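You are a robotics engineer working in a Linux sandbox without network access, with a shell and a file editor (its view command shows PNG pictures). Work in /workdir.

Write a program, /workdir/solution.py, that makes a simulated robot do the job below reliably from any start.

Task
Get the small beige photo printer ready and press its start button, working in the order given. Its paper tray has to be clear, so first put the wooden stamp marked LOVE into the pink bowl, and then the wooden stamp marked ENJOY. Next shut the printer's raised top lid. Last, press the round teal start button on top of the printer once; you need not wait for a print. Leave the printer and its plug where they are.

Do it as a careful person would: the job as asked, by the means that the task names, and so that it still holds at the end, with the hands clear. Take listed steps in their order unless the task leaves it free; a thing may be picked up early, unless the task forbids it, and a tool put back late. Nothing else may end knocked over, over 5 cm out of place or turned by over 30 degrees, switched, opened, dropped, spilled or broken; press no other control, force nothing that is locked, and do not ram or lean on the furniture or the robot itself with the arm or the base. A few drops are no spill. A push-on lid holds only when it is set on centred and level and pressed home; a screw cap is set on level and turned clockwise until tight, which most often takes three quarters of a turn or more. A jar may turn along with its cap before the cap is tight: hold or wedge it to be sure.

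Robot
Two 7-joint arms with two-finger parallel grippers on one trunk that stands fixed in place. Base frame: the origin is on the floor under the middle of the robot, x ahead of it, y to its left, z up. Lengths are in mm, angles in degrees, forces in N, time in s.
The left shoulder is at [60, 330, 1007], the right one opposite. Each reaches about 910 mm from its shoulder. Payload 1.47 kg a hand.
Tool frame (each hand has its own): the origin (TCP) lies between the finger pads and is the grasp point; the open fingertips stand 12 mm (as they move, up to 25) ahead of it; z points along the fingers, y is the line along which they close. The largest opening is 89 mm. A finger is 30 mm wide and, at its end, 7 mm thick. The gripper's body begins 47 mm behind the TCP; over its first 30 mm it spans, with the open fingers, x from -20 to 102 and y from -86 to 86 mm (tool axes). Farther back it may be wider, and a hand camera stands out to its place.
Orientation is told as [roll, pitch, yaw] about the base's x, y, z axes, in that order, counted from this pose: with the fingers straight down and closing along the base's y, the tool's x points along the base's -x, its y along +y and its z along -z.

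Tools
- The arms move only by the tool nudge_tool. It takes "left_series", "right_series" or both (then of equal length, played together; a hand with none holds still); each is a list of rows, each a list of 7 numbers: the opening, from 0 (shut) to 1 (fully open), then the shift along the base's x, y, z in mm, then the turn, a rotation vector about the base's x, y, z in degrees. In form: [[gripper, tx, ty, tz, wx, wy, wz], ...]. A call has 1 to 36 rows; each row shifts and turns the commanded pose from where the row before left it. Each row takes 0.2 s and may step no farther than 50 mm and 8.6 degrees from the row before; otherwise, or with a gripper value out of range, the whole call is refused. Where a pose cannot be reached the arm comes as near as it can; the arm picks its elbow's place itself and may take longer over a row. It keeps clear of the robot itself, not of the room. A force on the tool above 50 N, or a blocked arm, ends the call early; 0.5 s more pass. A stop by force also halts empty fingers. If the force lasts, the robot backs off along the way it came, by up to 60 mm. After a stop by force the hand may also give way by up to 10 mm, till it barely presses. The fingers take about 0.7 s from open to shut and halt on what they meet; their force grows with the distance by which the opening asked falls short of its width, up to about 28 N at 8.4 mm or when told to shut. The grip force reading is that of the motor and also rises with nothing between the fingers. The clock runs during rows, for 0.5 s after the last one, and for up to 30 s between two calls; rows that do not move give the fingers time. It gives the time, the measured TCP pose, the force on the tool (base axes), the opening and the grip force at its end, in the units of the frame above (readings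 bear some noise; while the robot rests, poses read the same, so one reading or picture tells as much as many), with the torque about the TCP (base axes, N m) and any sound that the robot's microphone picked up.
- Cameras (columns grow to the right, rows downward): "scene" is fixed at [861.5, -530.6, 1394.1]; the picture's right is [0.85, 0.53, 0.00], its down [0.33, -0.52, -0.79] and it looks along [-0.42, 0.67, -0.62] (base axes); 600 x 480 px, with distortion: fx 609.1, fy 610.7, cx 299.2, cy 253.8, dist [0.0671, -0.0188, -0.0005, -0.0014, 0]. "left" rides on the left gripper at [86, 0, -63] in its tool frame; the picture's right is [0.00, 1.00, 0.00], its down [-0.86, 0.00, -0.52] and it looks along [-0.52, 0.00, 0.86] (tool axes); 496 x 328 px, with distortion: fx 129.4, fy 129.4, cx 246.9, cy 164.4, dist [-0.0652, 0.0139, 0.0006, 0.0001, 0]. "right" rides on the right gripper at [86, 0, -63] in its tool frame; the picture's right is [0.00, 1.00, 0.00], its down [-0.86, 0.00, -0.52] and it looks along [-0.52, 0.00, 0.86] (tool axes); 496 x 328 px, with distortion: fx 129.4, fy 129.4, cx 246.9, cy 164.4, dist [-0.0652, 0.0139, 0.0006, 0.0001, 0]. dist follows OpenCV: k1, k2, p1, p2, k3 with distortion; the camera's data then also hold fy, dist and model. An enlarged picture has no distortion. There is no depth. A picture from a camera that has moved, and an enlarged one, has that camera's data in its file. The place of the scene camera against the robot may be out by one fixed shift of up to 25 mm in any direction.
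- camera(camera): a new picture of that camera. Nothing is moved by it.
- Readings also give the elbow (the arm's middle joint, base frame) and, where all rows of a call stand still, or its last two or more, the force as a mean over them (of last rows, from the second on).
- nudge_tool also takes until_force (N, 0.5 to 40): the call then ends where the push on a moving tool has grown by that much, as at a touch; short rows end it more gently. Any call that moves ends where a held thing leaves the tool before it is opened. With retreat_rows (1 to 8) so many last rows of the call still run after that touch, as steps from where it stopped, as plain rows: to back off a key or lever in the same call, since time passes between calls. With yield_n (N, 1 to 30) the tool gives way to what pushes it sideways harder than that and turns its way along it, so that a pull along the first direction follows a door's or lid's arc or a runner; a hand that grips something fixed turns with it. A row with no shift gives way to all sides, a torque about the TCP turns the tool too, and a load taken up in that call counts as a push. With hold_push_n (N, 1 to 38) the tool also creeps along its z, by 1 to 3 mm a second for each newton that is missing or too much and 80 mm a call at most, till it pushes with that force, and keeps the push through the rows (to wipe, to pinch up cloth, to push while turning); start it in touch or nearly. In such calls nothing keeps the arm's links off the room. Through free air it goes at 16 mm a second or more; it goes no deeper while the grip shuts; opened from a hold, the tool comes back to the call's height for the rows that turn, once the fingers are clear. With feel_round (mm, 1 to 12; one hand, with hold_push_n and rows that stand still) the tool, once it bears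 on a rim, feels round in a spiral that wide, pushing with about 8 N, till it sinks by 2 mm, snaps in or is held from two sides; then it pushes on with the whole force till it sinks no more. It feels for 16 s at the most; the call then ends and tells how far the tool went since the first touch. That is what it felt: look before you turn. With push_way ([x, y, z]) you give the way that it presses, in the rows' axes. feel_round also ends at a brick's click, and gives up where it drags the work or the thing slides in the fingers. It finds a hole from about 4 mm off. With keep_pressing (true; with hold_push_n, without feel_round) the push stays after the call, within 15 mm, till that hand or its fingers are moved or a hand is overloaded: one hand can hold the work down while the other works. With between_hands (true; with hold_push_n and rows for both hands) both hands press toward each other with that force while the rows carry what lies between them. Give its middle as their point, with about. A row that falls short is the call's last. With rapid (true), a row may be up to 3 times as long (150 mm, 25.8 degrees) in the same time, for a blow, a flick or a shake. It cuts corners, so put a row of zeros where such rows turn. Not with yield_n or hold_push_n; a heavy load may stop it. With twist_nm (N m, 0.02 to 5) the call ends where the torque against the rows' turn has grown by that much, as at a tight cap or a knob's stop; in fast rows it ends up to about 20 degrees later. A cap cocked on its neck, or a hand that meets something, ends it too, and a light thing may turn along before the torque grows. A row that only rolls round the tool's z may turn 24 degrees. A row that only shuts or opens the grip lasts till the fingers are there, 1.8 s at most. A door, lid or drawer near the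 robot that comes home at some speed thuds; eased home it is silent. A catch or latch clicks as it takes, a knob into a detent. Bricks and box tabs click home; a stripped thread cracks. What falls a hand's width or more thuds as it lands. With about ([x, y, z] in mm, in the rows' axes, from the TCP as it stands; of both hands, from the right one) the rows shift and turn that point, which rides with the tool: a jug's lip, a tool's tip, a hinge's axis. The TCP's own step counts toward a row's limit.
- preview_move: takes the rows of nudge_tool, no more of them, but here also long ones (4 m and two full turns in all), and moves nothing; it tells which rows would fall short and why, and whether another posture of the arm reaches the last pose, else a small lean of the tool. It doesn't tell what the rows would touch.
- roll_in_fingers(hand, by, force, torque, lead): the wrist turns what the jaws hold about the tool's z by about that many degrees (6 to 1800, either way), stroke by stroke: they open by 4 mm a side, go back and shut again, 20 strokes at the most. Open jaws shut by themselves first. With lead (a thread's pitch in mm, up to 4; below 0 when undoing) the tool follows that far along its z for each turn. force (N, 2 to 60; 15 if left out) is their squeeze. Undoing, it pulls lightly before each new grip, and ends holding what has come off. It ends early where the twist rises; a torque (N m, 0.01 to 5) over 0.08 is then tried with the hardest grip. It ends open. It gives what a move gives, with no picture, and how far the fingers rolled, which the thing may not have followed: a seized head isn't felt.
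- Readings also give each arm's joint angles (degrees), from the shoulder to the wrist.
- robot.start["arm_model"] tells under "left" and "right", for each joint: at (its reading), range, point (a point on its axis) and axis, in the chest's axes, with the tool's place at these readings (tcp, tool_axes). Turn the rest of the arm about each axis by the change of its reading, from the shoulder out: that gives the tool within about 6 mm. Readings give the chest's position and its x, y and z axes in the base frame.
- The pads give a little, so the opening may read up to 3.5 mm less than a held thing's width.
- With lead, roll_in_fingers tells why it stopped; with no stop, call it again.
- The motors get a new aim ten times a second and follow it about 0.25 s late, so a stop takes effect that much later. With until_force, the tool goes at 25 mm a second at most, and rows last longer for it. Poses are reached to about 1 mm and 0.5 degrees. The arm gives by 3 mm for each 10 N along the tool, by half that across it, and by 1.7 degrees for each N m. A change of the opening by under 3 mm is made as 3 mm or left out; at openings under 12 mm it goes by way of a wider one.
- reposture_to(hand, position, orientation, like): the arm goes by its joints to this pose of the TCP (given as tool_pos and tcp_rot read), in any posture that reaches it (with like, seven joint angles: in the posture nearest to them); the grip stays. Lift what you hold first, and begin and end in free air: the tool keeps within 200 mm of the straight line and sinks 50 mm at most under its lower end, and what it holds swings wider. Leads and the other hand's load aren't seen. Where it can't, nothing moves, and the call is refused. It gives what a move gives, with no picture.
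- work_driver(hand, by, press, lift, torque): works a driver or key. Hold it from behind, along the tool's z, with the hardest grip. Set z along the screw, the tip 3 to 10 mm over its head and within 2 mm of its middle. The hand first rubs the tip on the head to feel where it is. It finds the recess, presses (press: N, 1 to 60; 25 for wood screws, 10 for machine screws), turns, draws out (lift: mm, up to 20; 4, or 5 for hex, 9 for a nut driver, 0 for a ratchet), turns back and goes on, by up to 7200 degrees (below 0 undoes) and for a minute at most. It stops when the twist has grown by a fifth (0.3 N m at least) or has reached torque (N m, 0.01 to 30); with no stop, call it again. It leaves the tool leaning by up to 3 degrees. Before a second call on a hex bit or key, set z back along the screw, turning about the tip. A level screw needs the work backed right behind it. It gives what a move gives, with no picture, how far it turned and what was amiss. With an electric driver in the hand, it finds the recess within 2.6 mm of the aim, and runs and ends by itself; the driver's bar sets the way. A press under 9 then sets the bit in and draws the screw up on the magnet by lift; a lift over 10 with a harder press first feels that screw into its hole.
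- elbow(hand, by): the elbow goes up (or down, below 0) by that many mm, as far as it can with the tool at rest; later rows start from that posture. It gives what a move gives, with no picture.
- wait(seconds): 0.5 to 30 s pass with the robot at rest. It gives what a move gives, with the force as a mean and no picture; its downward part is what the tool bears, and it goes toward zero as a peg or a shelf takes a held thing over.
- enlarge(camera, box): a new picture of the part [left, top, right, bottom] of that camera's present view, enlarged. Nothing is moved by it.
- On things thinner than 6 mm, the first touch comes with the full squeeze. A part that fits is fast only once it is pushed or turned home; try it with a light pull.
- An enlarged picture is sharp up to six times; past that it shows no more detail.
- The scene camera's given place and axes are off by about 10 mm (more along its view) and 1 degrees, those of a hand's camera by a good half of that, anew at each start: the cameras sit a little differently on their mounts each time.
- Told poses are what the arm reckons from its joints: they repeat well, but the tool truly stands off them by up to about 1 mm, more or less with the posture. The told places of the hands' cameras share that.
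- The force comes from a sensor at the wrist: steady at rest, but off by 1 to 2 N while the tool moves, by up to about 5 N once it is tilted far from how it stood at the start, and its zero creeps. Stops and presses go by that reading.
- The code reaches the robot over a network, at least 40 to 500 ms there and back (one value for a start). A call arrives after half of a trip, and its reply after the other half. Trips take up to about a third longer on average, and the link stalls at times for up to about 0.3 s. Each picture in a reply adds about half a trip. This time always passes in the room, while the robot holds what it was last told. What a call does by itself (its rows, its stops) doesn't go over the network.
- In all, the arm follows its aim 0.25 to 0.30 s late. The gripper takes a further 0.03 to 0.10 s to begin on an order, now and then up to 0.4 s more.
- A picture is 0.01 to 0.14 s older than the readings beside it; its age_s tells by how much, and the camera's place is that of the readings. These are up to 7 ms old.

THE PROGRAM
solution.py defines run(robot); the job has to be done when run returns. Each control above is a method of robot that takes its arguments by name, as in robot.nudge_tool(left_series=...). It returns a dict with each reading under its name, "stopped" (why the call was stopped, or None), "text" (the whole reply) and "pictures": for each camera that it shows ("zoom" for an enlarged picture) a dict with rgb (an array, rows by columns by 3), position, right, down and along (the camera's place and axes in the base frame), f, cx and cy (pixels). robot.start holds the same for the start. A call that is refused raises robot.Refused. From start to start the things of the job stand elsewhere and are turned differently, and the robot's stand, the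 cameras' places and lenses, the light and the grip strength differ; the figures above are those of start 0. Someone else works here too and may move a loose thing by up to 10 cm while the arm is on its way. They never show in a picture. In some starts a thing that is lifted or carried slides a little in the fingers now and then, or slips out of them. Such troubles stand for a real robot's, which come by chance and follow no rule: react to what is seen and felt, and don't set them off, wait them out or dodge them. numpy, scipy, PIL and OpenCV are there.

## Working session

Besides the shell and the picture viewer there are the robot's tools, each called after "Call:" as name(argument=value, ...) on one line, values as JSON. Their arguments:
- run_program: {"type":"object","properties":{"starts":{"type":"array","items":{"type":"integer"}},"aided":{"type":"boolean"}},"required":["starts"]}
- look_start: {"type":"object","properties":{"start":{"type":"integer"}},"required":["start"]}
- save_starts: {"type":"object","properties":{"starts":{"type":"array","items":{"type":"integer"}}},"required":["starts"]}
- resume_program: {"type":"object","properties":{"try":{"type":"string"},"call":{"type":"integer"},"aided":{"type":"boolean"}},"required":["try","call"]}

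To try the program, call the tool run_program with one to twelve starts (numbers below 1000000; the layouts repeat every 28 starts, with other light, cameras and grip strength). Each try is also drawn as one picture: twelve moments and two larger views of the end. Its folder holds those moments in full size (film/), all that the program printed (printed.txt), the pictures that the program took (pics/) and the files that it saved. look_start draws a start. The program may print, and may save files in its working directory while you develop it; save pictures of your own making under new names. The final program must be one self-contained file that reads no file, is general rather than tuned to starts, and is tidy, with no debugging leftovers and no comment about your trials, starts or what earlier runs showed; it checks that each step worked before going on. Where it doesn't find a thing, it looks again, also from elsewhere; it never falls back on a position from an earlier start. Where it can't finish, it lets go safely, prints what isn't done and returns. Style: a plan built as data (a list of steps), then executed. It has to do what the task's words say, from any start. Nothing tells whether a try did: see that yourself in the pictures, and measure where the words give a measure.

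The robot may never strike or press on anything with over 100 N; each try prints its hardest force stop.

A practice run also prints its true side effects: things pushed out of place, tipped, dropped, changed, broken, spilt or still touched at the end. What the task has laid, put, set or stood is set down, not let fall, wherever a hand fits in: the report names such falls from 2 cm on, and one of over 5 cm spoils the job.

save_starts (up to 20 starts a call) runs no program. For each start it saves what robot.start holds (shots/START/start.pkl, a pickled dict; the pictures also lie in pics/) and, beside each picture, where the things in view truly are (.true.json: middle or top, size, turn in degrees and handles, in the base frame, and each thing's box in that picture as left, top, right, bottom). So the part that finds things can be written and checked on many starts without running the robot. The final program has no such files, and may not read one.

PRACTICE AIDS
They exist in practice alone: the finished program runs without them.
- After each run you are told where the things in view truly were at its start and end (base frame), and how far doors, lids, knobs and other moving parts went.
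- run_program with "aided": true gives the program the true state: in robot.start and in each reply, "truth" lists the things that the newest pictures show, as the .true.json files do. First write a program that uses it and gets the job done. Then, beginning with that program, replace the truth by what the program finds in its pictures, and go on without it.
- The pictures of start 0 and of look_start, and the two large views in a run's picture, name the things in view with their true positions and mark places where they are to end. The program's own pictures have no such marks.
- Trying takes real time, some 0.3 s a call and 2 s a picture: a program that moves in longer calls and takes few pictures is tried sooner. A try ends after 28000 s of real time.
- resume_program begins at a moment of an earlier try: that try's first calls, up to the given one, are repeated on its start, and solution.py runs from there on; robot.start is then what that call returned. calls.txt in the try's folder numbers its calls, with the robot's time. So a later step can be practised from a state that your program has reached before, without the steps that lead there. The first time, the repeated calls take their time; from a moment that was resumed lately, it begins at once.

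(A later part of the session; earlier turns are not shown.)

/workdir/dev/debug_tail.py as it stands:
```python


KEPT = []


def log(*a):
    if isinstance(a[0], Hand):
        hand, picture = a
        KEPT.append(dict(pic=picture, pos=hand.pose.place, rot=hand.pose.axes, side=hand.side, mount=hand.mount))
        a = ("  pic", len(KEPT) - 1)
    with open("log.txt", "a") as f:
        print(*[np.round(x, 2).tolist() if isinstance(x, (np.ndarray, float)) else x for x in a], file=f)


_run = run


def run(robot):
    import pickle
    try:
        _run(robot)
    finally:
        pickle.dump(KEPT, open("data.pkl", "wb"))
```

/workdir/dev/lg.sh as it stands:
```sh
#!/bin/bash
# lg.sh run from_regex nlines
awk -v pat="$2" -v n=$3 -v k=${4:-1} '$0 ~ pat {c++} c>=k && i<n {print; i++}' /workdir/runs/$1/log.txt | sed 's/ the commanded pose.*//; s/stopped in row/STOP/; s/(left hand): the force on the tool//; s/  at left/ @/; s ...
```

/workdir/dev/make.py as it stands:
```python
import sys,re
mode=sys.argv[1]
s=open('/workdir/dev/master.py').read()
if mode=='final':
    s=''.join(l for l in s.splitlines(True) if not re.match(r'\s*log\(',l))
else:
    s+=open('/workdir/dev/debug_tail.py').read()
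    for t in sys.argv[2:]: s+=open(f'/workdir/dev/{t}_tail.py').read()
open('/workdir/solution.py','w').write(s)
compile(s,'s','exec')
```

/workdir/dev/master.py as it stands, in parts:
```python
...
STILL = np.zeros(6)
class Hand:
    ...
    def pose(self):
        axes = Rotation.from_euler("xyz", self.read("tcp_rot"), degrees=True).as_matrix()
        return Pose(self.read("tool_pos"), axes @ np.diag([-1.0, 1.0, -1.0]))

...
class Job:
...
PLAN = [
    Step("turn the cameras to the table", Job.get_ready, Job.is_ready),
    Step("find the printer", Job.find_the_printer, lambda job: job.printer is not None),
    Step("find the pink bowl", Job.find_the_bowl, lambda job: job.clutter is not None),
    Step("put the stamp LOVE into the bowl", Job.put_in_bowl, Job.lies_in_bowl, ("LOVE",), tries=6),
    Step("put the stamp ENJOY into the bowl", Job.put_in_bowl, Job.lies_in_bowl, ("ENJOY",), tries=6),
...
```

View /workdir/runs/015_start62/film.png

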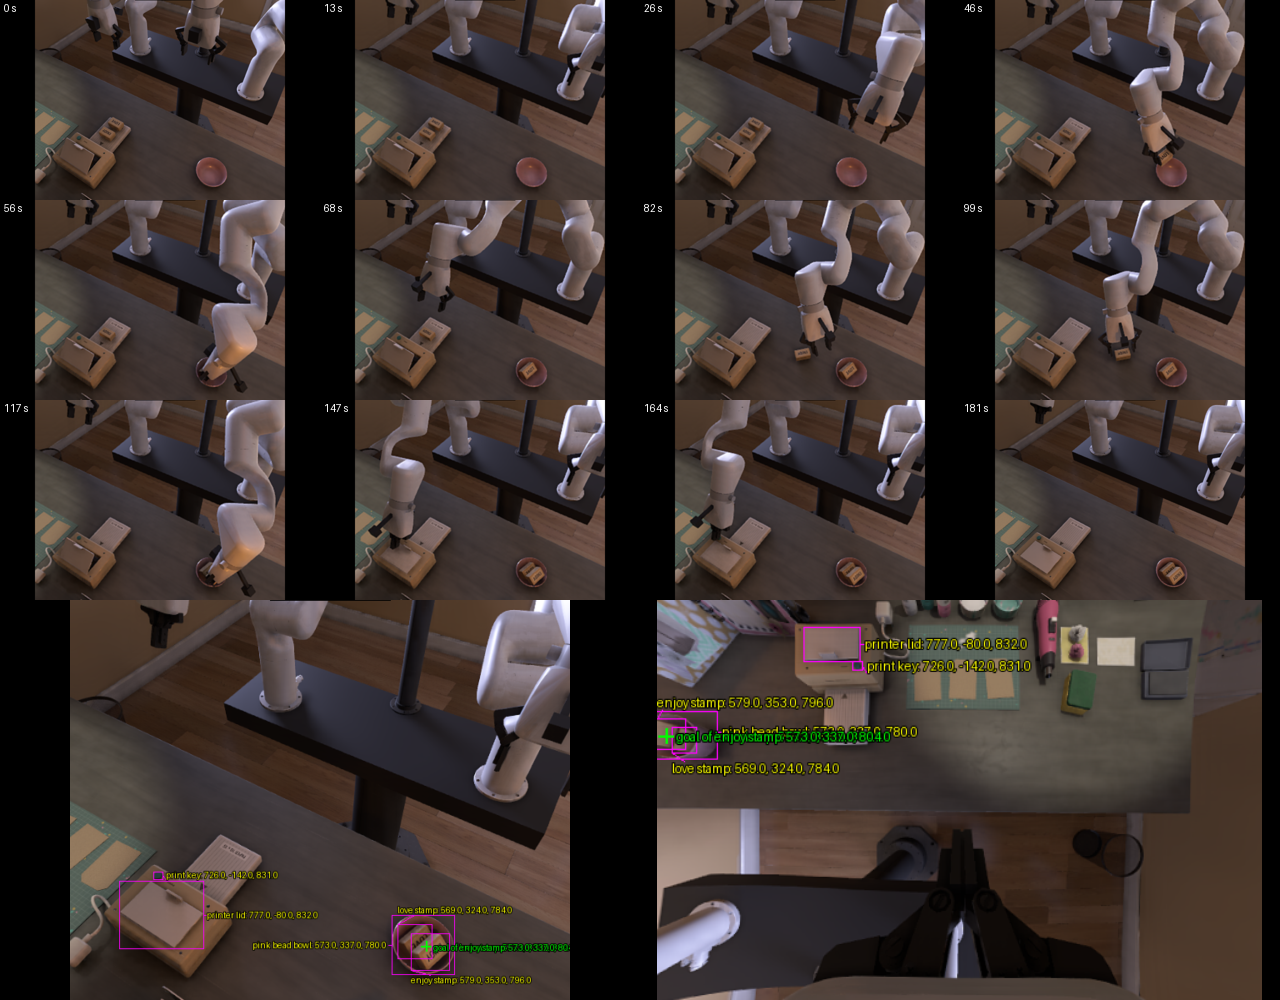

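Call:
run_program(starts=[73,74,75,76,77,78,79,80,81,82,83,84])

```text
start 73: the program ran to its end; ended at 150 s after 75 calls; force stops 0; side effects: none; picture: runs/016_start73/film.png
truly, at the start (base frame, mm): love stamp middle [640.0, -30.0, 799.0], turned -90.0 degrees; pink bead bowl middle [601.0, 320.0, 780.0], turned 82.0 degrees; enjoy stamp middle [695.0, -30.0, 799.0], turned -90.0 degrees; printer lid middle [839.0, -30.0, 859.0], turned to 44.7 degrees (shut 0.0, open 100.0); print key middle [776.0, -92.0, 831.0], slid to -0.0 (shut 0.0, open 3.0)
truly, at the end (base frame, mm): love stamp middle [594.0, 308.0, 784.0], turned -31.0 degrees; pink bead bowl middle [602.0, 321.0, 780.0], turned 81.0 degrees; enjoy stamp middle [610.0, 335.0, 795.0], turned -31.0 degrees; printer lid middle [827.0, -30.0, 832.0], turned to -0.0 degrees (shut 0.0, open 100.0); print key middle [776.0, -92.0, 831.0], slid to -0.0 (shut 0.0, open 3.0)
truly, parts that move: printer lid turns from 0 (shut) to 100 (open) degrees: 44.7 at the start, -0 to 44.7 on the way, -0 at the end; print key slides from 0 (shut) to 3 (open) mm: -0 at the start, -0 to 3 on the way, -0 at the end; pink page turns from 0 (shut) to 186 (open) degrees: 10.6 at the start, 10.6 to 10.6 on the way, 10.6 at the end; teal page turns from 0 (shut) to 182 (open) degrees: 6.8 at the start, 6.8 to 6.8 on the way, 6.8 at the end; gold dotted page turns from 0 (shut) to 178 (open) degrees: 3.2 at the start, 3.2 to 3.2 on the way, 3.2 at the end; album cover turns from 0 (shut) to 194 (open) degrees: 139.3 at the start, 139.3 to 139.3 on the way, 139.3 at the end; lamp button slides from 0 (shut) to 4 (open) mm: -0 at the start, -0 to -0 on the way, -0 at the end
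Done.

start 74: the program ran to its end; ended at 160 s after 85 calls; force stops 0; side effects: none; picture: runs/016_start74/film.png
truly, at the start (base frame, mm): love stamp middle [590.0, -80.0, 799.0], turned -90.0 degrees; pink bead bowl middle [458.0, 35.0, 780.0], turned 59.0 degrees; enjoy stamp middle [645.0, -80.0, 799.0], turned -90.0 degrees; printer lid middle [789.0, -80.0, 859.0], turned to 44.7 degrees (shut 0.0, open 100.0); print key middle [726.0, -142.0, 831.0], slid to -0.0 (shut 0.0, open 3.0)
truly, at the end (base frame, mm): love stamp middle [444.0, 35.0, 784.0], turned -86.0 degrees; pink bead bowl middle [458.0, 35.0, 780.0], turned 59.0 degrees; enjoy stamp middle [474.0, 36.0, 795.0], turned -87.0 degrees; printer lid middle [777.0, -80.0, 832.0], turned to -0.0 degrees (shut 0.0, open 100.0); print key middle [726.0, -142.0, 831.0], slid to -0.0 (shut 0.0, open 3.0)
truly, parts that move: printer lid turns from 0 (shut) to 100 (open) degrees: 44.7 at the start, -0 to 44.7 on the way, -0 at the end; print key slides from 0 (shut) to 3 (open) mm: -0 at the start, -0 to 3 on the way, -0 at the end; pink page turns from 0 (shut) to 186 (open) degrees: 10.6 at the start, 10.6 to 10.6 on the way, 10.6 at the end; teal page turns from 0 (shut) to 182 (open) degrees: 6.8 at the start, 6.8 to 6.8 on the way, 6.8 at the end; gold dotted page turns from 0 (shut) to 178 (open) degrees: 3.2 at the start, 3.2 to 3.2 on the way, 3.2 at the end; album cover turns from 0 (shut) to 194 (open) degrees: 139.3 at the start, 139.3 to 139.3 on the way, 139.3 at the end
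Trying to put the stamp ENJOY into the bowl: the stamp slipped out of the fingers.
Done.

start 75: the program ran to its end; ended at 129 s after 72 calls; force stops 0; side effects: none; picture: runs/016_start75/film.png
truly, at the start (base frame, mm): love stamp middle [590.0, -30.0, 799.0], turned -90.0 degrees; pink bead bowl middle [472.0, 211.0, 780.0], turned -67.0 degrees; enjoy stamp middle [645.0, -30.0, 799.0], turned -90.0 degrees; printer lid middle [789.0, -30.0, 859.0], turned to 44.7 degrees (shut 0.0, open 100.0); print key middle [726.0, -92.0, 831.0], slid to -0.0 (shut 0.0, open 3.0); blank chipboard tag middle [738.0, -240.0, 764.0], turned -87.0 degrees; photo printer middle [699.0, -30.0, 794.0], turned -90.0 degrees; blank chipboard tag middle [742.0, -335.0, 764.0], turned -92.0 degrees; ink ribbon cassette middle [779.0, -30.0, 814.0], turned -90.0 degrees
truly, at the end (base frame, mm): love stamp middle [462.0, 213.0, 784.0], turned -96.0 degrees; pink bead bowl middle [477.0, 211.0, 780.0], turned -68.0 degrees; enjoy stamp middle [494.0, 209.0, 794.0], turned -95.0 degrees; printer lid middle [777.0, -30.0, 832.0], turned to -0.0 degrees (shut 0.0, open 100.0); print key middle [726.0, -92.0, 831.0], slid to -0.0 (shut 0.0, open 3.0)
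truly, parts that move: printer lid turns from 0 (shut) to 100 (open) degrees: 44.7 at the start, -0 to 44.7 on the way, -0 at the end; print key slides from 0 (shut) to 3 (open) mm: -0 at the start, -0 to 3 on the way, -0 at the end; pink page turns from 0 (shut) to 186 (open) degrees: 10.6 at the start, 10.6 to 10.6 on the way, 10.6 at the end; teal page turns from 0 (shut) to 182 (open) degrees: 6.8 at the start, 6.8 to 6.8 on the way, 6.8 at the end; gold dotted page turns from 0 (shut) to 178 (open) degrees: 3.2 at the start, 3.2 to 3.2 on the way, 3.2 at the end; album cover turns from 0 (shut) to 194 (open) degrees: 139.3 at the start, 139.3 to 139.3 on the way, 139.3 at the end
Done.

start 76: the program ran to its end; ended at 133 s after 71 calls; force stops 0; side effects: none; picture: runs/016_start76/film.png
truly, at the start (base frame, mm): love stamp middle [590.0, -130.0, 799.0], turned -90.0 degrees; pink bead bowl middle [594.0, 305.0, 780.0], turned 163.0 degrees; enjoy stamp middle [645.0, -130.0, 799.0], turned -90.0 degrees; printer lid middle [789.0, -130.0, 859.0], turned to 44.7 degrees (shut 0.0, open 100.0); print key middle [726.0, -192.0, 831.0], slid to -0.0 (shut 0.0, open 3.0); photo printer middle [698.0, -130.0, 794.0], turned -90.0 degrees; ink ribbon cassette middle [779.0, -130.0, 814.0], turned -90.0 degrees; blank chipboard tag middle [738.0, -340.0, 764.0], turned -87.0 degrees
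truly, at the end (base frame, mm): love stamp middle [584.0, 298.0, 783.0], turned -53.0 degrees; pink bead bowl middle [594.0, 305.0, 780.0], turned 163.0 degrees; enjoy stamp middle [608.0, 315.0, 798.0], turned -53.0 degrees; printer lid middle [777.0, -130.0, 832.0], turned to -0.0 degrees (shut 0.0, open 100.0); print key middle [726.0, -192.0, 831.0], slid to -0.0 (shut 0.0, open 3.0)
truly, parts that move: printer lid turns from 0 (shut) to 100 (open) degrees: 44.7 at the start, -0 to 44.7 on the way, -0 at the end; print key slides from 0 (shut) to 3 (open) mm: -0 at the start, -0 to 3 on the way, -0 at the end; album cover turns from 0 (shut) to 194 (open) degrees: 139.3 at the start, 139.3 to 139.3 on the way, 139.3 at the end; pink page turns from 0 (shut) to 186 (open) degrees: 10.6 at the start, 10.6 to 10.6 on the way, 10.6 at the end; teal page turns from 0 (shut) to 182 (open) degrees: 6.8 at the start, 6.8 to 6.8 on the way, 6.8 at the end; gold dotted page turns from 0 (shut) to 178 (open) degrees: 3.2 at the start, 3.2 to 3.2 on the way, 3.2 at the end; lamp button slides from 0 (shut) to 4 (open) mm: -0 at the start, -0 to -0 on the way, -0 at the end
Done.

start 77: the program ran to its end; ended at 130 s after 72 calls; force stops 0; side effects: none; picture: runs/016_start77/film.png
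truly, at the start (base frame, mm): love stamp middle [640.0, -80.0, 799.0], turned -90.0 degrees; pink bead bowl middle [493.0, 75.0, 780.0], turned -67.0 degrees; enjoy stamp middle [695.0, -80.0, 799.0], turned -90.0 degrees; printer lid middle [839.0, -80.0, 859.0], turned to 44.7 degrees (shut 0.0, open 100.0); print key middle [776.0, -142.0, 831.0], slid to -0.0 (shut 0.0, open 3.0)
truly, at the end (base frame, mm): love stamp middle [481.0, 78.0, 784.0], turned -102.0 degrees; pink bead bowl middle [495.0, 75.0, 780.0], turned -68.0 degrees; enjoy stamp middle [511.0, 72.0, 795.0], turned -100.0 degrees; printer lid middle [827.0, -80.0, 832.0], turned to -0.0 degrees (shut 0.0, open 100.0); print key middle [776.0, -142.0, 831.0], slid to -0.0 (shut 0.0, open 3.0)
truly, parts that move: printer lid turns from 0 (shut) to 100 (open) degrees: 44.7 at the start, -0 to 44.7 on the way, -0 at the end; print key slides from 0 (shut) to 3 (open) mm: -0 at the start, -0 to 3 on the way, -0 at the end; pink page turns from 0 (shut) to 186 (open) degrees: 10.6 at the start, 10.6 to 10.6 on the way, 10.6 at the end; teal page turns from 0 (shut) to 182 (open) degrees: 6.8 at the start, 6.8 to 6.8 on the way, 6.8 at the end; gold dotted page turns from 0 (shut) to 178 (open) degrees: 3.2 at the start, 3.2 to 3.2 on the way, 3.2 at the end; album cover turns from 0 (shut) to 194 (open) degrees: 139.3 at the start, 139.3 to 139.3 on the way, 139.3 at the end
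Done.

start 78: the program ran to its end; ended at 131 s after 71 calls; force stops 0; side effects: none; picture: runs/016_start78/film.png
truly, at the start (base frame, mm): love stamp middle [640.0, -130.0, 799.0], turned -90.0 degrees; pink bead bowl middle [549.0, 232.0, 780.0], turned -10.0 degrees; enjoy stamp middle [695.0, -130.0, 799.0], turned -90.0 degrees; printer lid middle [839.0, -130.0, 859.0], turned to 44.7 degrees (shut 0.0, open 100.0); print key middle [776.0, -192.0, 831.0], slid to -0.0 (shut 0.0, open 3.0)
truly, at the end (base frame, mm): love stamp middle [536.0, 237.0, 784.0], turned -111.0 degrees; pink bead bowl middle [550.0, 231.0, 780.0], turned -10.0 degrees; enjoy stamp middle [566.0, 225.0, 793.0], turned -112.0 degrees; printer lid middle [827.0, -130.0, 832.0], turned to -0.0 degrees (shut 0.0, open 100.0); print key middle [776.0, -192.0, 831.0], slid to -0.0 (shut 0.0, open 3.0)
truly, parts that move: printer lid turns from 0 (shut) to 100 (open) degrees: 44.7 at the start, -0 to 44.7 on the way, -0 at the end; print key slides from 0 (shut) to 3 (open) mm: -0 at the start, -0 to 3 on the way, -0 at the end; pink page turns from 0 (shut) to 186 (open) degrees: 10.6 at the start, 10.6 to 10.6 on the way, 10.6 at the end; teal page turns from 0 (shut) to 182 (open) degrees: 6.8 at the start, 6.8 to 6.8 on the way, 6.8 at the end; gold dotted page turns from 0 (shut) to 178 (open) degrees: 3.2 at the start, 3.2 to 3.2 on the way, 3.2 at the end; album cover turns from 0 (shut) to 194 (open) degrees: 139.3 at the start, 139.3 to 139.3 on the way, 139.3 at the end; lamp button slides from 0 (shut) to 4 (open) mm: -0 at the start, -0 to -0 on the way, -0 at the end
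Done.

start 79: the program ran to its end; ended at 131 s after 70 calls; force stops 0; side effects: none; picture: runs/016_start79/film.png
truly, at the start (base frame, mm): love stamp middle [590.0, -30.0, 799.0], turned -90.0 degrees; pink bead bowl middle [642.0, 394.0, 780.0], turned 148.0 degrees; enjoy stamp middle [645.0, -30.0, 799.0], turned -90.0 degrees; printer lid middle [789.0, -30.0, 859.0], turned to 44.7 degrees (shut 0.0, open 100.0); print key middle [726.0, -92.0, 831.0], slid to -0.0 (shut 0.0, open 3.0); blank chipboard tag middle [738.0, -240.0, 764.0], turned -87.0 degrees; photo printer middle [699.0, -30.0, 794.0], turned -90.0 degrees; blank chipboard tag middle [742.0, -335.0, 764.0], turned -92.0 degrees
truly, at the end (base frame, mm): love stamp middle [633.0, 385.0, 784.0], turned -43.0 degrees; pink bead bowl middle [643.0, 395.0, 780.0], turned 148.0 degrees; enjoy stamp middle [654.0, 406.0, 795.0], turned -44.0 degrees; printer lid middle [777.0, -30.0, 832.0], turned to -0.0 degrees (shut 0.0, open 100.0); print key middle [726.0, -92.0, 831.0], slid to -0.0 (shut 0.0, open 3.0)
truly, parts that move: printer lid turns from 0 (shut) to 100 (open) degrees: 44.7 at the start, -0 to 44.7 on the way, -0 at the end; print key slides from 0 (shut) to 3 (open) mm: -0 at the start, -0 to 3 on the way, -0 at the end; pink page turns from 0 (shut) to 186 (open) degrees: 10.6 at the start, 10.6 to 10.6 on the way, 10.6 at the end; teal page turns from 0 (shut) to 182 (open) degrees: 6.8 at the start, 6.8 to 6.8 on the way, 6.8 at the end; gold dotted page turns from 0 (shut) to 178 (open) degrees: 3.2 at the start, 3.2 to 3.2 on the way, 3.2 at the end; album cover turns from 0 (shut) to 194 (open) degrees: 139.3 at the start, 139.3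 to 139.3 on the way, 139.3 at the end; lamp button slides from 0 (shut) to 4 (open) mm: -0 at the start, -0 to -0 on the way, -0 at the end
Done.

start 80: the program ran to its end; ended at 132 s after 75 calls; force stops 0; side effects: none; picture: runs/016_start80/film.png
truly, at the start (base frame, mm): love stamp middle [640.0, -80.0, 799.0], turned -90.0 degrees; pink bead bowl middle [620.0, 193.0, 780.0], turned -133.0 degrees; enjoy stamp middle [695.0, -80.0, 799.0], turned -90.0 degrees; printer lid middle [839.0, -80.0, 859.0], turned to 44.7 degrees (shut 0.0, open 100.0); print key middle [776.0, -142.0, 831.0], slid to -0.0 (shut 0.0, open 3.0)
truly, at the end (base frame, mm): love stamp middle [607.0, 198.0, 784.0], turned -114.0 degrees; pink bead bowl middle [620.0, 193.0, 780.0], turned -133.0 degrees; enjoy stamp middle [636.0, 186.0, 795.0], turned -112.0 degrees; printer lid middle [827.0, -80.0, 832.0], turned to -0.0 degrees (shut 0.0, open 100.0); print key middle [776.0, -142.0, 831.0], slid to -0.0 (shut 0.0, open 3.0)
truly, parts that move: printer lid turns from 0 (shut) to 100 (open) degrees: 44.7 at the start, -0 to 44.7 on the way, -0 at the end; print key slides from 0 (shut) to 3 (open) mm: -0 at the start, -0 to 3 on the way, -0 at the end; pink page turns from 0 (shut) to 186 (open) degrees: 10.6 at the start, 10.6 to 10.6 on the way, 10.6 at the end; teal page turns from 0 (shut) to 182 (open) degrees: 6.8 at the start, 6.8 to 6.8 on the way, 6.8 at the end; gold dotted page turns from 0 (shut) to 178 (open) degrees: 3.2 at the start, 3.2 to 3.2 on the way, 3.2 at the end; album cover turns from 0 (shut) to 194 (open) degrees: 139.3 at the start, 139.3 to 139.3 on the way, 139.3 at the end
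Done.

start 81: the program ran to its end; ended at 149 s after 73 calls; force stops 0; side effects: none; picture: runs/016_start81/film.png
truly, at the start (base frame, mm): love stamp middle [640.0, -130.0, 799.0], turned -90.0 degrees; pink bead bowl middle [587.0, 125.0, 780.0], turned 10.0 degrees; enjoy stamp middle [695.0, -130.0, 799.0], turned -90.0 degrees; printer lid middle [839.0, -130.0, 859.0], turned to 44.7 degrees (shut 0.0, open 100.0); print key middle [776.0, -192.0, 831.0], slid to -0.0 (shut 0.0, open 3.0)
truly, at the end (base frame, mm): love stamp middle [576.0, 135.0, 784.0], turned -131.0 degrees; pink bead bowl middle [587.0, 125.0, 780.0], turned 10.0 degrees; enjoy stamp middle [600.0, 115.0, 795.0], turned -131.0 degrees; printer lid middle [827.0, -130.0, 832.0], turned to -0.0 degrees (shut 0.0, open 100.0); print key middle [776.0, -192.0, 831.0], slid to -0.0 (shut 0.0, open 3.0)
truly, parts that move: printer lid turns from 0 (shut) to 100 (open) degrees: 44.7 at the start, -0 to 44.7 on the way, -0 at the end; print key slides from 0 (shut) to 3 (open) mm: -0 at the start, -0 to 3 on the way, -0 at the end; pink page turns from 0 (shut) to 186 (open) degrees: 10.6 at the start, 10.6 to 10.6 on the way, 10.6 at the end; teal page turns from 0 (shut) to 182 (open) degrees: 6.8 at the start, 6.8 to 6.8 on the way, 6.8 at the end; gold dotted page turns from 0 (shut) to 178 (open) degrees: 3.2 at the start, 3.2 to 3.2 on the way, 3.2 at the end; album cover turns from 0 (shut) to 194 (open) degrees: 139.3 at the start, 139.3 to 139.3 on the way, 139.3 at the end
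Done.

start 82: the program ran to its end; ended at 158 s after 74 calls; force stops 0; side effects: none; picture: runs/016_start82/film.png
truly, at the start (base frame, mm): love stamp middle [640.0, -80.0, 799.0], turned -90.0 degrees; pink bead bowl middle [502.0, 217.0, 780.0], turned 174.0 degrees; enjoy stamp middle [695.0, -80.0, 799.0], turned -90.0 degrees; printer lid middle [839.0, -80.0, 859.0], turned to 44.7 degrees (shut 0.0, open 100.0); print key middle [776.0, -142.0, 831.0], slid to -0.0 (shut 0.0, open 3.0)
truly, at the end (base frame, mm): love stamp middle [490.0, 215.0, 784.0], turned -83.0 degrees; pink bead bowl middle [506.0, 217.0, 780.0], turned 175.0 degrees; enjoy stamp middle [523.0, 218.0, 794.0], turned -84.0 degrees; printer lid middle [827.0, -80.0, 832.0], turned to -0.0 degrees (shut 0.0, open 100.0); print key middle [776.0, -142.0, 831.0], slid to -0.0 (shut 0.0, open 3.0)
truly, parts that move: printer lid turns from 0 (shut) to 100 (open) degrees: 44.7 at the start, -0 to 44.7 on the way, -0 at the end; print key slides from 0 (shut) to 3 (open) mm: -0 at the start, -0 to 3 on the way, -0 at the end; pink page turns from 0 (shut) to 186 (open) degrees: 10.6 at the start, 10.6 to 10.6 on the way, 10.6 at the end; teal page turns from 0 (shut) to 182 (open) degrees: 6.8 at the start, 6.8 to 6.8 on the way, 6.8 at the end; gold dotted page turns from 0 (shut) to 178 (open) degrees: 3.2 at the start, 3.2 to 3.2 on the way, 3.2 at the end; album cover turns from 0 (shut) to 194 (open) degrees: 139.3 at the start, 139.3 to 139.3 on the way, 139.3 at the end
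Done.

start 83: the program ran to its end; ended at 143 s after 69 calls; force stops 0; side effects: none; picture: runs/016_start83/film.png
truly, at the start (base frame, mm): love stamp middle [590.0, -130.0, 799.0], turned -90.0 degrees; pink bead bowl middle [473.0, -121.0, 780.0], turned 138.0 degrees; enjoy stamp middle [645.0, -130.0, 799.0], turned -90.0 degrees; printer lid middle [789.0, -130.0, 859.0], turned to 44.7 degrees (shut 0.0, open 100.0); print key middle [726.0, -192.0, 831.0], slid to -0.0 (shut 0.0, open 3.0)
truly, at the end (base frame, mm): love stamp middle [461.0, -120.0, 784.0], turned -98.0 degrees; pink bead bowl middle [476.0, -122.0, 780.0], turned 137.0 degrees; enjoy stamp middle [492.0, -125.0, 794.0], turned -98.0 degrees; printer lid middle [777.0, -130.0, 832.0], turned to -0.0 degrees (shut 0.0, open 100.0); print key middle [726.0, -192.0, 831.0], slid to -0.0 (shut 0.0, open 3.0)
truly, parts that move: printer lid turns from 0 (shut) to 100 (open) degrees: 44.7 at the start, -0 to 44.7 on the way, -0 at the end; print key slides from 0 (shut) to 3 (open) mm: -0 at the start, -0 to 3 on the way, -0 at the end; album cover turns from 0 (shut) to 194 (open) degrees: 139.3 at the start, 139.3 to 139.3 on the way, 139.3 at the end; pink page turns from 0 (shut) to 186 (open) degrees: 10.6 at the start, 10.6 to 10.6 on the way, 10.6 at the end; teal page turns from 0 (shut) to 182 (open) degrees: 6.8 at the start, 6.8 to 6.8 on the way, 6.8 at the end; gold dotted page turns from 0 (shut) to 178 (open) degrees: 3.2 at the start, 3.2 to 3.2 on the way, 3.2 at the end
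Done.

start 84: the program ran to its end; ended at 149 s after 74 calls; force stops 0; side effects: none; picture: runs/016_start84/film.png
truly, at the start (base frame, mm): love stamp middle [640.0, -80.0, 799.0], turned -90.0 degrees; pink bead bowl middle [516.0, 95.0, 780.0], turned -46.0 degrees; enjoy stamp middle [695.0, -80.0, 799.0], turned -90.0 degrees; printer lid middle [839.0, -80.0, 859.0], turned to 44.7 degrees (shut 0.0, open 100.0); print key middle [776.0, -142.0, 831.0], slid to -0.0 (shut 0.0, open 3.0)
truly, at the end (base frame, mm): love stamp middle [504.0, 97.0, 784.0], turned -98.0 degrees; pink bead bowl middle [519.0, 94.0, 780.0], turned -46.0 degrees; enjoy stamp middle [536.0, 92.0, 793.0], turned -98.0 degrees; printer lid middle [827.0, -80.0, 832.0], turned to -0.0 degrees (shut 0.0, open 100.0); print key middle [776.0, -142.0, 831.0], slid to -0.0 (shut 0.0, open 3.0)
truly, parts that move: printer lid turns from 0 (shut) to 100 (open) degrees: 44.7 at the start, -0 to 44.7 on the way, -0 at the end; print key slides from 0 (shut) to 3 (open) mm: -0 at the start, -0 to 3 on the way, -0 at the end; pink page turns from 0 (shut) to 186 (open) degrees: 10.6 at the start, 10.6 to 10.6 on the way, 10.6 at the end; teal page turns from 0 (shut) to 182 (open) degrees: 6.8 at the start, 6.8 to 6.8 on the way, 6.8 at the end; gold dotted page turns from 0 (shut) to 178 (open) degrees: 3.2 at the start, 3.2 to 3.2 on the way, 3.2 at the end; album cover turns from 0 (shut) to 194 (open) degrees: 139.3 at the start, 139.3 to 139.3 on the way, 139.3 at the end
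Done.
```

```bash
cd /workdir; dev/lg.sh 016_start74 "== put the stamp ENJOY" 50; echo; dev/lg.sh 016_start76 "== put the stamp LOVE" 62 | grep -v pic
```

```text
== put the stamp ENJOY into the bowl
 @ 57.0 [586.8, -80.4, 931.4] [0.7, 0.5, 1.8] 88.8 
  pic 10
flat ENJOY [644.9, -81.08, 798.6] -0.2 0.98
 @ 59.8 [631.6, -81.1, 858.9] [0.4, 0.9, 2.0] 80.0 
  pic 11
flat ENJOY [645.04, -80.64, 798.59] -0.14 0.99
 @ 63.2 [631.6, -80.4, 819.0] [0.7, 0.6, 2.2] 80.0 
  pic 12
flat ENJOY [645.29, -80.7, 798.46] -0.08 0.98
 @ 65.6 [631.6, -80.4, 819.0] [0.9, 1.0, 2.5] 58.0 
 @ 67.6 [631.5, -80.2, 856.4] [0.6, 0.6, 2.0] 46.0 STOP 5 (left hand): the held thing left the tool;
TROUBLE the stamp slipped out of the fingers
 @ 69.3 [631.7, -79.9, 910.1] [0.7, 0.5, 1.9] 46.0 
 @ 72.6 [413.5, 31.8, 890.9] [0.7, 0.7, 2.3] 88.8 
  pic 13
bowl [456.96, 34.46] 0.21 1.0
flat ENJOY [451.64, 27.5, 781.65] -177.04 0.55
tilted ENJOY [442.69, 34.5, 813.38] -176.62 [0.71, -0.04, 0.71] 0.63
filling 2109 [-13.4, 0.53, 0.0]
== put the stamp ENJOY into the bowl
 @ 76.6 [603.3, -79.8, 931.2] [0.6, 0.7, 2.2] 88.8 
  pic 14
flat ENJOY [643.37, -79.5, 798.36] 6.25 0.98
 @ 79.4 [629.9, -81.2, 858.4] [0.6, 0.7, 2.3] 80.0 
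  pic 15
flat ENJOY [673.37, -74.01, 798.11] -0.43 0.98
 @ 81.4 [660.9, -73.2, 858.7] [0.8, 0.6, 1.8] 80.0 
  pic 16
flat ENJOY [673.43, -74.19, 798.4] -0.54 0.99
 @ 84.8 [660.1, -74.9, 818.9] [0.6, 0.4, 2.0] 80.0 
  pic 17
flat ENJOY [673.48, -74.02, 798.4] -0.41 0.98
 @ 87.0 [660.2, -74.8, 819.1] [0.8, 0.7, 2.6] 58.0 
 @ 88.9 [659.5, -74.9, 855.6] [0.6, 0.4, 1.5] 58.0 
 @ 91.4 [402.2, 29.8, 855.2] [0.7, 0.6, 1.7] 58.0 
  pic 18
bowl [456.68, 34.26] 0.16 0.79
flat ENJOY [416.31, 30.18, 830.63] 3.32 0.98
held [0.47, -1.73, -4.23] 0.05
 @ 94.1 [478.5, 35.8, 864.0] [-0.5, -0.2, -0.7] 58.0 
  pic 19
bowl [457.29, 34.64] 0.12 0.71
flat ENJOY [474.44, 35.35, 836.18] 3.36 0.98
held [-0.02, 0.51, 0.23] 0.03
 @ 95.6 [479.8, 36.1, 862.8] [-0.5, -0.1, -0.7] 58.0 
 @ 100.9 [478.7, 36.8, 824.0] [-0.5, -0.1, -0.6] 58.0 STOP 23  changed by as much as was asked;
rest -4.35
 @ 102.3 [479.7, 36.7, 824.2] [-0.4, -0.1, -0.4] 64.0 
 @ 104.0 [479.1, 36.6, 868.6] [-0.5, 0.0, -0.5] 64.0 

== put the stamp LOVE into the bowl
 @ 27.4 [585.9, -130.0, 931.0] [-0.3, 0.4, -1.1] 88.7 
flat LOVE [589.61, -130.27, 797.1] -0.15 0.99
 @ 30.2 [584.8, -129.9, 859.4] [-0.4, 0.3, -0.9] 79.9 
flat LOVE [589.33, -130.45, 797.24] -0.15 0.99
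 @ 33.3 [584.5, -131.1, 819.3] [-0.3, 0.4, -1.1] 79.9 
flat LOVE [589.1, -130.75, 797.28] -0.06 0.99
 @ 35.3 [584.6, -130.9, 819.4] [0.0, 0.4, -0.7] 58.0 
 @ 37.0 [584.8, -130.8, 856.3] [-0.4, 0.5, -1.3] 58.0 
 @ 40.2 [557.9, 275.6, 856.0] [-0.2, 0.3, -1.6] 58.0 
bowl [593.93, 304.99] 0.17 0.81
flat LOVE [560.54, 277.72, 825.61] 37.28 0.97
held [-1.07, -0.54, -8.35] -0.27
 @ 42.6 [596.1, 306.6, 848.1] [0.0, -0.1, 0.3] 58.0 
bowl [593.88, 304.78] 0.14 0.61
flat LOVE [582.33, 296.31, 822.61] 37.37 0.97
held [-0.28, 0.28, -0.2] -0.3
 @ 43.9 [595.1, 306.1, 847.7] [0.3, 0.1, 0.3] 58.0 
 @ 49.1 [595.6, 306.0, 807.7] [0.4, -0.1, 1.0] 58.0 STOP 23  changed by as much as was asked;
rest -17.12
 @ 50.4 [595.6, 306.0, 807.7] [0.4, -0.1, 0.5] 64.1 
 @ 52.1 [595.0, 305.7, 852.2] [0.2, 0.1, 0.4] 64.1 
 @ 54.5 [559.6, 279.3, 890.2] [-0.2, 0.1, -1.3] 88.7 
bowl [594.0, 304.7] 0.21 1.0
flat LOVE [589.52, 301.63, 778.29] 35.59 0.94
tilted LOVE [584.14, 297.32, 782.23] 36.16 [0.39, 0.31, 0.87] 0.99
filling 2068 [-12.08, 0.39, 0.0]
== put the stamp ENJOY into the bowl
 @ 59.1 [587.4, -130.0, 929.5] [-0.3, 0.4, -1.1] 88.7 
flat ENJOY [644.44, -130.6, 797.45] -0.18 0.98
 @ 61.6 [631.6, -130.6, 858.6] [-0.5, 0.3, -1.2] 79.9 
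flat ENJOY [644.47, -130.67, 797.13] -0.12 0.99
 @ 64.8 [631.1, -130.8, 817.3] [-0.3, 0.5, -1.1] 79.9 
flat ENJOY [644.04, -130.86, 796.96] -0.11 0.98
 @ 66.7 [631.1, -130.8, 817.6] [-0.5, 0.6, -0.8] 58.0 
 @ 68.4 [631.8, -130.7, 854.3] [-0.2, 0.4, -1.6] 58.0 
 @ 71.6 [549.4, 271.6, 854.3] [-0.4, 0.1, -1.7] 58.0 
bowl [594.14, 304.92] 0.15 0.75
flat ENJOY [561.08, 280.22, 831.45] 37.02 0.98
held [1.56, -0.34, -2.5] 0.06
 @ 74.0 [611.0, 317.0, 861.2] [0.2, 0.0, 0.2] 58.0 
bowl [594.35, 305.17] 0.11 0.58
flat ENJOY [608.47, 315.09, 834.39] 37.31 0.97
held [-0.5, 0.47, -0.23] 0.04
 @ 75.3 [610.9, 318.7, 861.5] [0.0, -0.1, 0.1] 58.0 
 @ 79.9 [610.8, 317.5, 827.3] [-0.3, -0.8, 0.9] 58.0 STOP 20  changed by as much as was asked;
rest 1.16
 @ 81.2 [610.9, 317.9, 827.3] [0.1, -0.1, 0.4] 64.1 
 @ 82.8 [611.1, 318.7, 872.5] [0.0, 0.1, 0.3] 64.1 
 @ 85.2 [559.8, 277.9, 890.5] [-0.3, 0.4, -1.4] 88.7 
```

```bash
cd /workdir && for r in runs/015_start* runs/016_start*; do echo "$r presses=$(grep -c '== press' $r/log.txt) lids=$(grep -c '== shut' $r/log.txt) clicks=$(grep -c 'click' $r/log.txt) thuds=$(grep -c thud $r/log.txt) $(grep '^gap' $r/log.txt) $(grep '^rest' $r/log.txt | tr '\n' ' ') $(grep -c TROUBLE $r/log.txt)"; done; dev/lg.sh 016_start84 "== press" 20
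```

```text
runs/015_start61 presses=1 lids=1 clicks=1 thuds=1 gap 0.69 rest -17.55 rest -6.85  0
runs/015_start62 presses=1 lids=1 clicks=1 thuds=1 gap 1.12 rest -17.13 rest -5.44  1
runs/015_start63 presses=1 lids=1 clicks=1 thuds=1 gap 0.46 rest -15.77 rest 0.12  0
runs/015_start64 presses=1 lids=1 clicks=1 thuds=1 gap 1.15 rest -16.12 rest -6.67  0
runs/015_start65 presses=1 lids=1 clicks=1 thuds=0 gap 0.49 rest -18.54 rest -7.29  0
runs/015_start66 presses=1 lids=1 clicks=1 thuds=1 gap -0.29 rest -17.62 rest -7.72  0
runs/015_start67 presses=1 lids=1 clicks=1 thuds=1 gap 0.75 rest -17.43 rest -5.84  0
runs/015_start68 presses=1 lids=1 clicks=1 thuds=1 gap 0.1 rest -17.64 rest -5.6  0
runs/015_start69 presses=1 lids=1 clicks=1 thuds=1 gap -0.42 rest -16.43 rest -9.02  0
runs/015_start70 presses=1 lids=1 clicks=1 thuds=1 gap 0.33 rest -16.72 rest -4.87  0
runs/015_start71 presses=1 lids=1 clicks=1 thuds=1 gap 0.82 rest -18.84 rest -7.87  0
runs/015_start72 presses=1 lids=1 clicks=1 thuds=0 gap -0.07 rest -18.43 rest -7.16  0
runs/016_start73 presses=1 lids=1 clicks=1 thuds=1 gap 0.35 rest -18.15 rest -5.97  0
runs/016_start74 presses=1 lids=1 clicks=1 thuds=0 gap 0.83 rest -15.18 rest -4.35  1
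runs/016_start75 presses=1 lids=1 clicks=1 thuds=1 gap 0.13 rest -18.69 rest -8.57  0
runs/016_start76 presses=1 lids=1 clicks=1 thuds=1 gap 1.25 rest -17.12 rest 1.16  0
runs/016_start77 presses=1 lids=1 clicks=1 thuds=1 gap 0.34 rest -17.82 rest -2.97  0
runs/016_start78 presses=1 lids=1 clicks=1 thuds=1 gap -0.42 rest -17.48 rest -7.7  0
runs/016_start79 presses=1 lids=1 clicks=1 thuds=0 gap 1.43 rest -20.08 rest -8.77  0
runs/016_start80 presses=1 lids=1 clicks=1 thuds=1 gap 0.78 rest -16.71 rest -0.26  0
runs/016_start81 presses=1 lids=1 clicks=1 thuds=1 gap 1.48 rest -16.49 rest -3.79  0
runs/016_start82 presses=1 lids=1 clicks=1 thuds=1 gap 0.14 rest -18.46 rest -7.61  0
runs/016_start83 presses=1 lids=1 clicks=1 thuds=1 gap 0.48 rest -15.78 rest -6.25  0
runs/016_start84 presses=1 lids=1 clicks=1 thuds=1 gap 0.56 rest -18.73 rest -10.17  0
== press the start button
  at right 125.9 [734.0, -142.0, 893.7] [0.1, 0.0, -0.2] 88.8 
  pic 20
button [0.11, -0.94] 0.88
  at right 127.8 [777.3, -143.7, 886.9] [0.3, -0.5, -0.3] 0.0 
  at right 129.8 [778.1, -143.5, 866.5] [0.1, -0.2, -0.3] 0.0 
  at right 131.2 [778.0, -143.5, 865.7] [0.1, -0.3, -0.3] 0.0 
  at right 132.6 [778.2, -143.4, 864.5] [0.1, -0.3, -0.4] 0.0 
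  at right 134.0 [778.2, -143.3, 862.8] [-0.2, -0.4, 0.6] 0.0 
  at right 135.4 [778.3, -143.6, 862.2] [0.1, -0.2, 1.2] 0.0 
  at right 136.8 [778.2, -143.5, 861.1] [0.0, -0.1, 1.8] 0.0 
  at right 138.2 [778.3, -143.5, 860.1] [0.1, -0.3, 2.1] 0.0  ['heard: click']
  at right 139.6 [778.3, -143.5, 859.8] [-0.2, -0.6, 3.4] 0.0 
  at right 141.1 [778.3, -143.5, 859.7] [-1.0, -0.9, 4.7] 0.0 
  at right 142.7 [777.5, -142.8, 884.7] [-0.1, -0.3, -0.3] 0.0 
  at right 144.1 [777.5, -142.8, 884.6] [-0.2, -0.3, -0.4] 0.0 
== take the hands clear
  at right 148.5 [379.5, -379.2, 1077.0] [-0.2, -0.1, -0.1] 0.0 
```

```bash
cd /workdir && cat dev/drop_tail.py; dev/lg.sh 012_start51 "== put" 200 | grep -n -B6 -A3 "left the tool" | head -40; dev/lg.sh 010_start39 "== put" 200 | grep -n -B4 -A3 "left the tool" | head -30
```

```text
# practice harness: lets the stamp fall at some row of the carry
_play, _run2, DROP = Hand.play, run, {}


def play(self, steps, **options):
    if self.load and DROP["plan"]:
        k = DROP["plan"][0] - DROP["rows"]
        if k < len(steps):
            DROP["plan"].pop(0)
            DROP["rows"] = 0
            rows = [[self.opening / 89 if i < k else 0.8, *map(float, s)] for i, s in enumerate(steps[:k + 2])]
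            rows += [[0.8, 0, 0, 0, 0, 0, 0]] * 2 + [[self.opening / 89, 0, 0, 0, 0, 0, 0]] * 3
            self.reading = self.robot.nudge_tool(**{f"{self.side}_series": rows[-36:]})
            log("DROPPED at", self.pose.place)
            return _play(self, [STILL])
        DROP["rows"] += len(steps)
    return _play(self, steps, **options)


Hand.play = play
_lies = Job.lies_in_bowl


def lies(self, word):
    ok = _lies(self, word)
    if ok:
        DROP["plan"], DROP["rows"] = DROP["next"], 0
    return ok


PLAN[3] = PLAN[3]._replace(check=lies)


def run(robot):
    rng = np.random.default_rng(int(robot.start["pictures"]["scene"]["rgb"].sum()))
    DROP.update(rows=0, plan=[int(rng.integers(LOW, HIGH))], next=[int(rng.integers(LOW, HIGH))])
    _run2(robot)


LOW, HIGH = 8, 30
62-flat ENJOY [644.94, -29.42, 798.4] 0.15 0.98
63- @ 90.0 [631.6, -29.4, 819.2] [0.2, 0.1, -0.3] 79.6 
64-  pic 16
65-flat ENJOY [645.3, -29.19, 798.39] 0.26 0.98
66- @ 92.0 [631.5, -29.3, 819.6] [0.1, 0.2, -0.4] 58.1 
67- @ 93.7 [631.1, -29.4, 856.0] [0.5, 0.1, -0.5] 58.1 
68: @ 96.5 [608.6, 276.8, 855.5] [0.4, 0.2, -0.7] 0.0 STOP 9 (left hand): the held thing left the tool;
69-TROUBLE the stamp slipped out of the fingers
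70- @ 98.1 [608.5, 276.4, 909.3] [0.4, 0.2, -0.3] 0.0 
71- @ 100.6 [611.8, 363.2, 890.9] [0.1, 0.1, -0.3] 88.9 
41- @ 60.5 [632.1, -30.5, 819.7] [0.5, -1.2, -0.2] 79.9 
42-  pic 12
43-flat ENJOY [645.12, -30.52, 799.74] -0.06 0.98
44- @ 62.7 [632.0, -30.8, 820.0] [0.7, -1.3, -0.2] 58.1 
45: @ 64.4 [631.8, -30.6, 857.4] [0.5, -1.1, -0.7] 22.4 STOP 5 (left hand): the held thing left the tool;
46-TROUBLE the stamp slipped out of the fingers
47- @ 66.0 [631.7, -30.0, 910.7] [0.3, -1.6, -0.5] 0.0 
48- @ 69.5 [534.8, 109.3, 893.2] [0.4, 0.3, -0.3] 88.8 
```

```bash
cd /workdir && cat > dev/near_tail.py <<'E'


# practice harness: lets each stamp fall once in the last rows of the carry
_play, _run2, DROP = Hand.play, run, {}


def play(self, steps, **options):
    if self.load and DROP["plan"] and np.linalg.norm(np.sum(steps, 0)[:2]) > 60:
        k = max(0, len(steps) - 1 - DROP["plan"].pop(0))
        rows = [[self.opening / 89 if i < k else 0.72, *map(float, s)] for i, s in enumerate(steps[:k + 2])]
        rows += [[0.72, 0, 0, 0, 0, 0, 0]] * 2 + [[self.opening / 89, 0, 0, 0, 0, 0, 0]] * 3
        self.reading = self.robot.nudge_tool(**{f"{self.side}_series": rows[-36:]})
        log("DROPPED at", self.pose.place)
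        return _play(self, [STILL])
    return _play(self, steps, **options)


Hand.play = play
_lies = Job.lies_in_bowl


def lies(self, word):
    ok = _lies(self, word)
    if ok:
        DROP["plan"] = DROP["next"]
    return ok


PLAN[3] = PLAN[3]._replace(check=lies)
del PLAN[5:7]


def run(robot):
    rng = np.random.default_rng(int(robot.start["pictures"]["scene"]["rgb"].sum()))
    DROP.update(plan=[int(rng.integers(0, 3))], next=[int(rng.integers(0, 3))])
    _run2(robot)
E
python3 dev/make.py debug near
```

```text
(no output)
```

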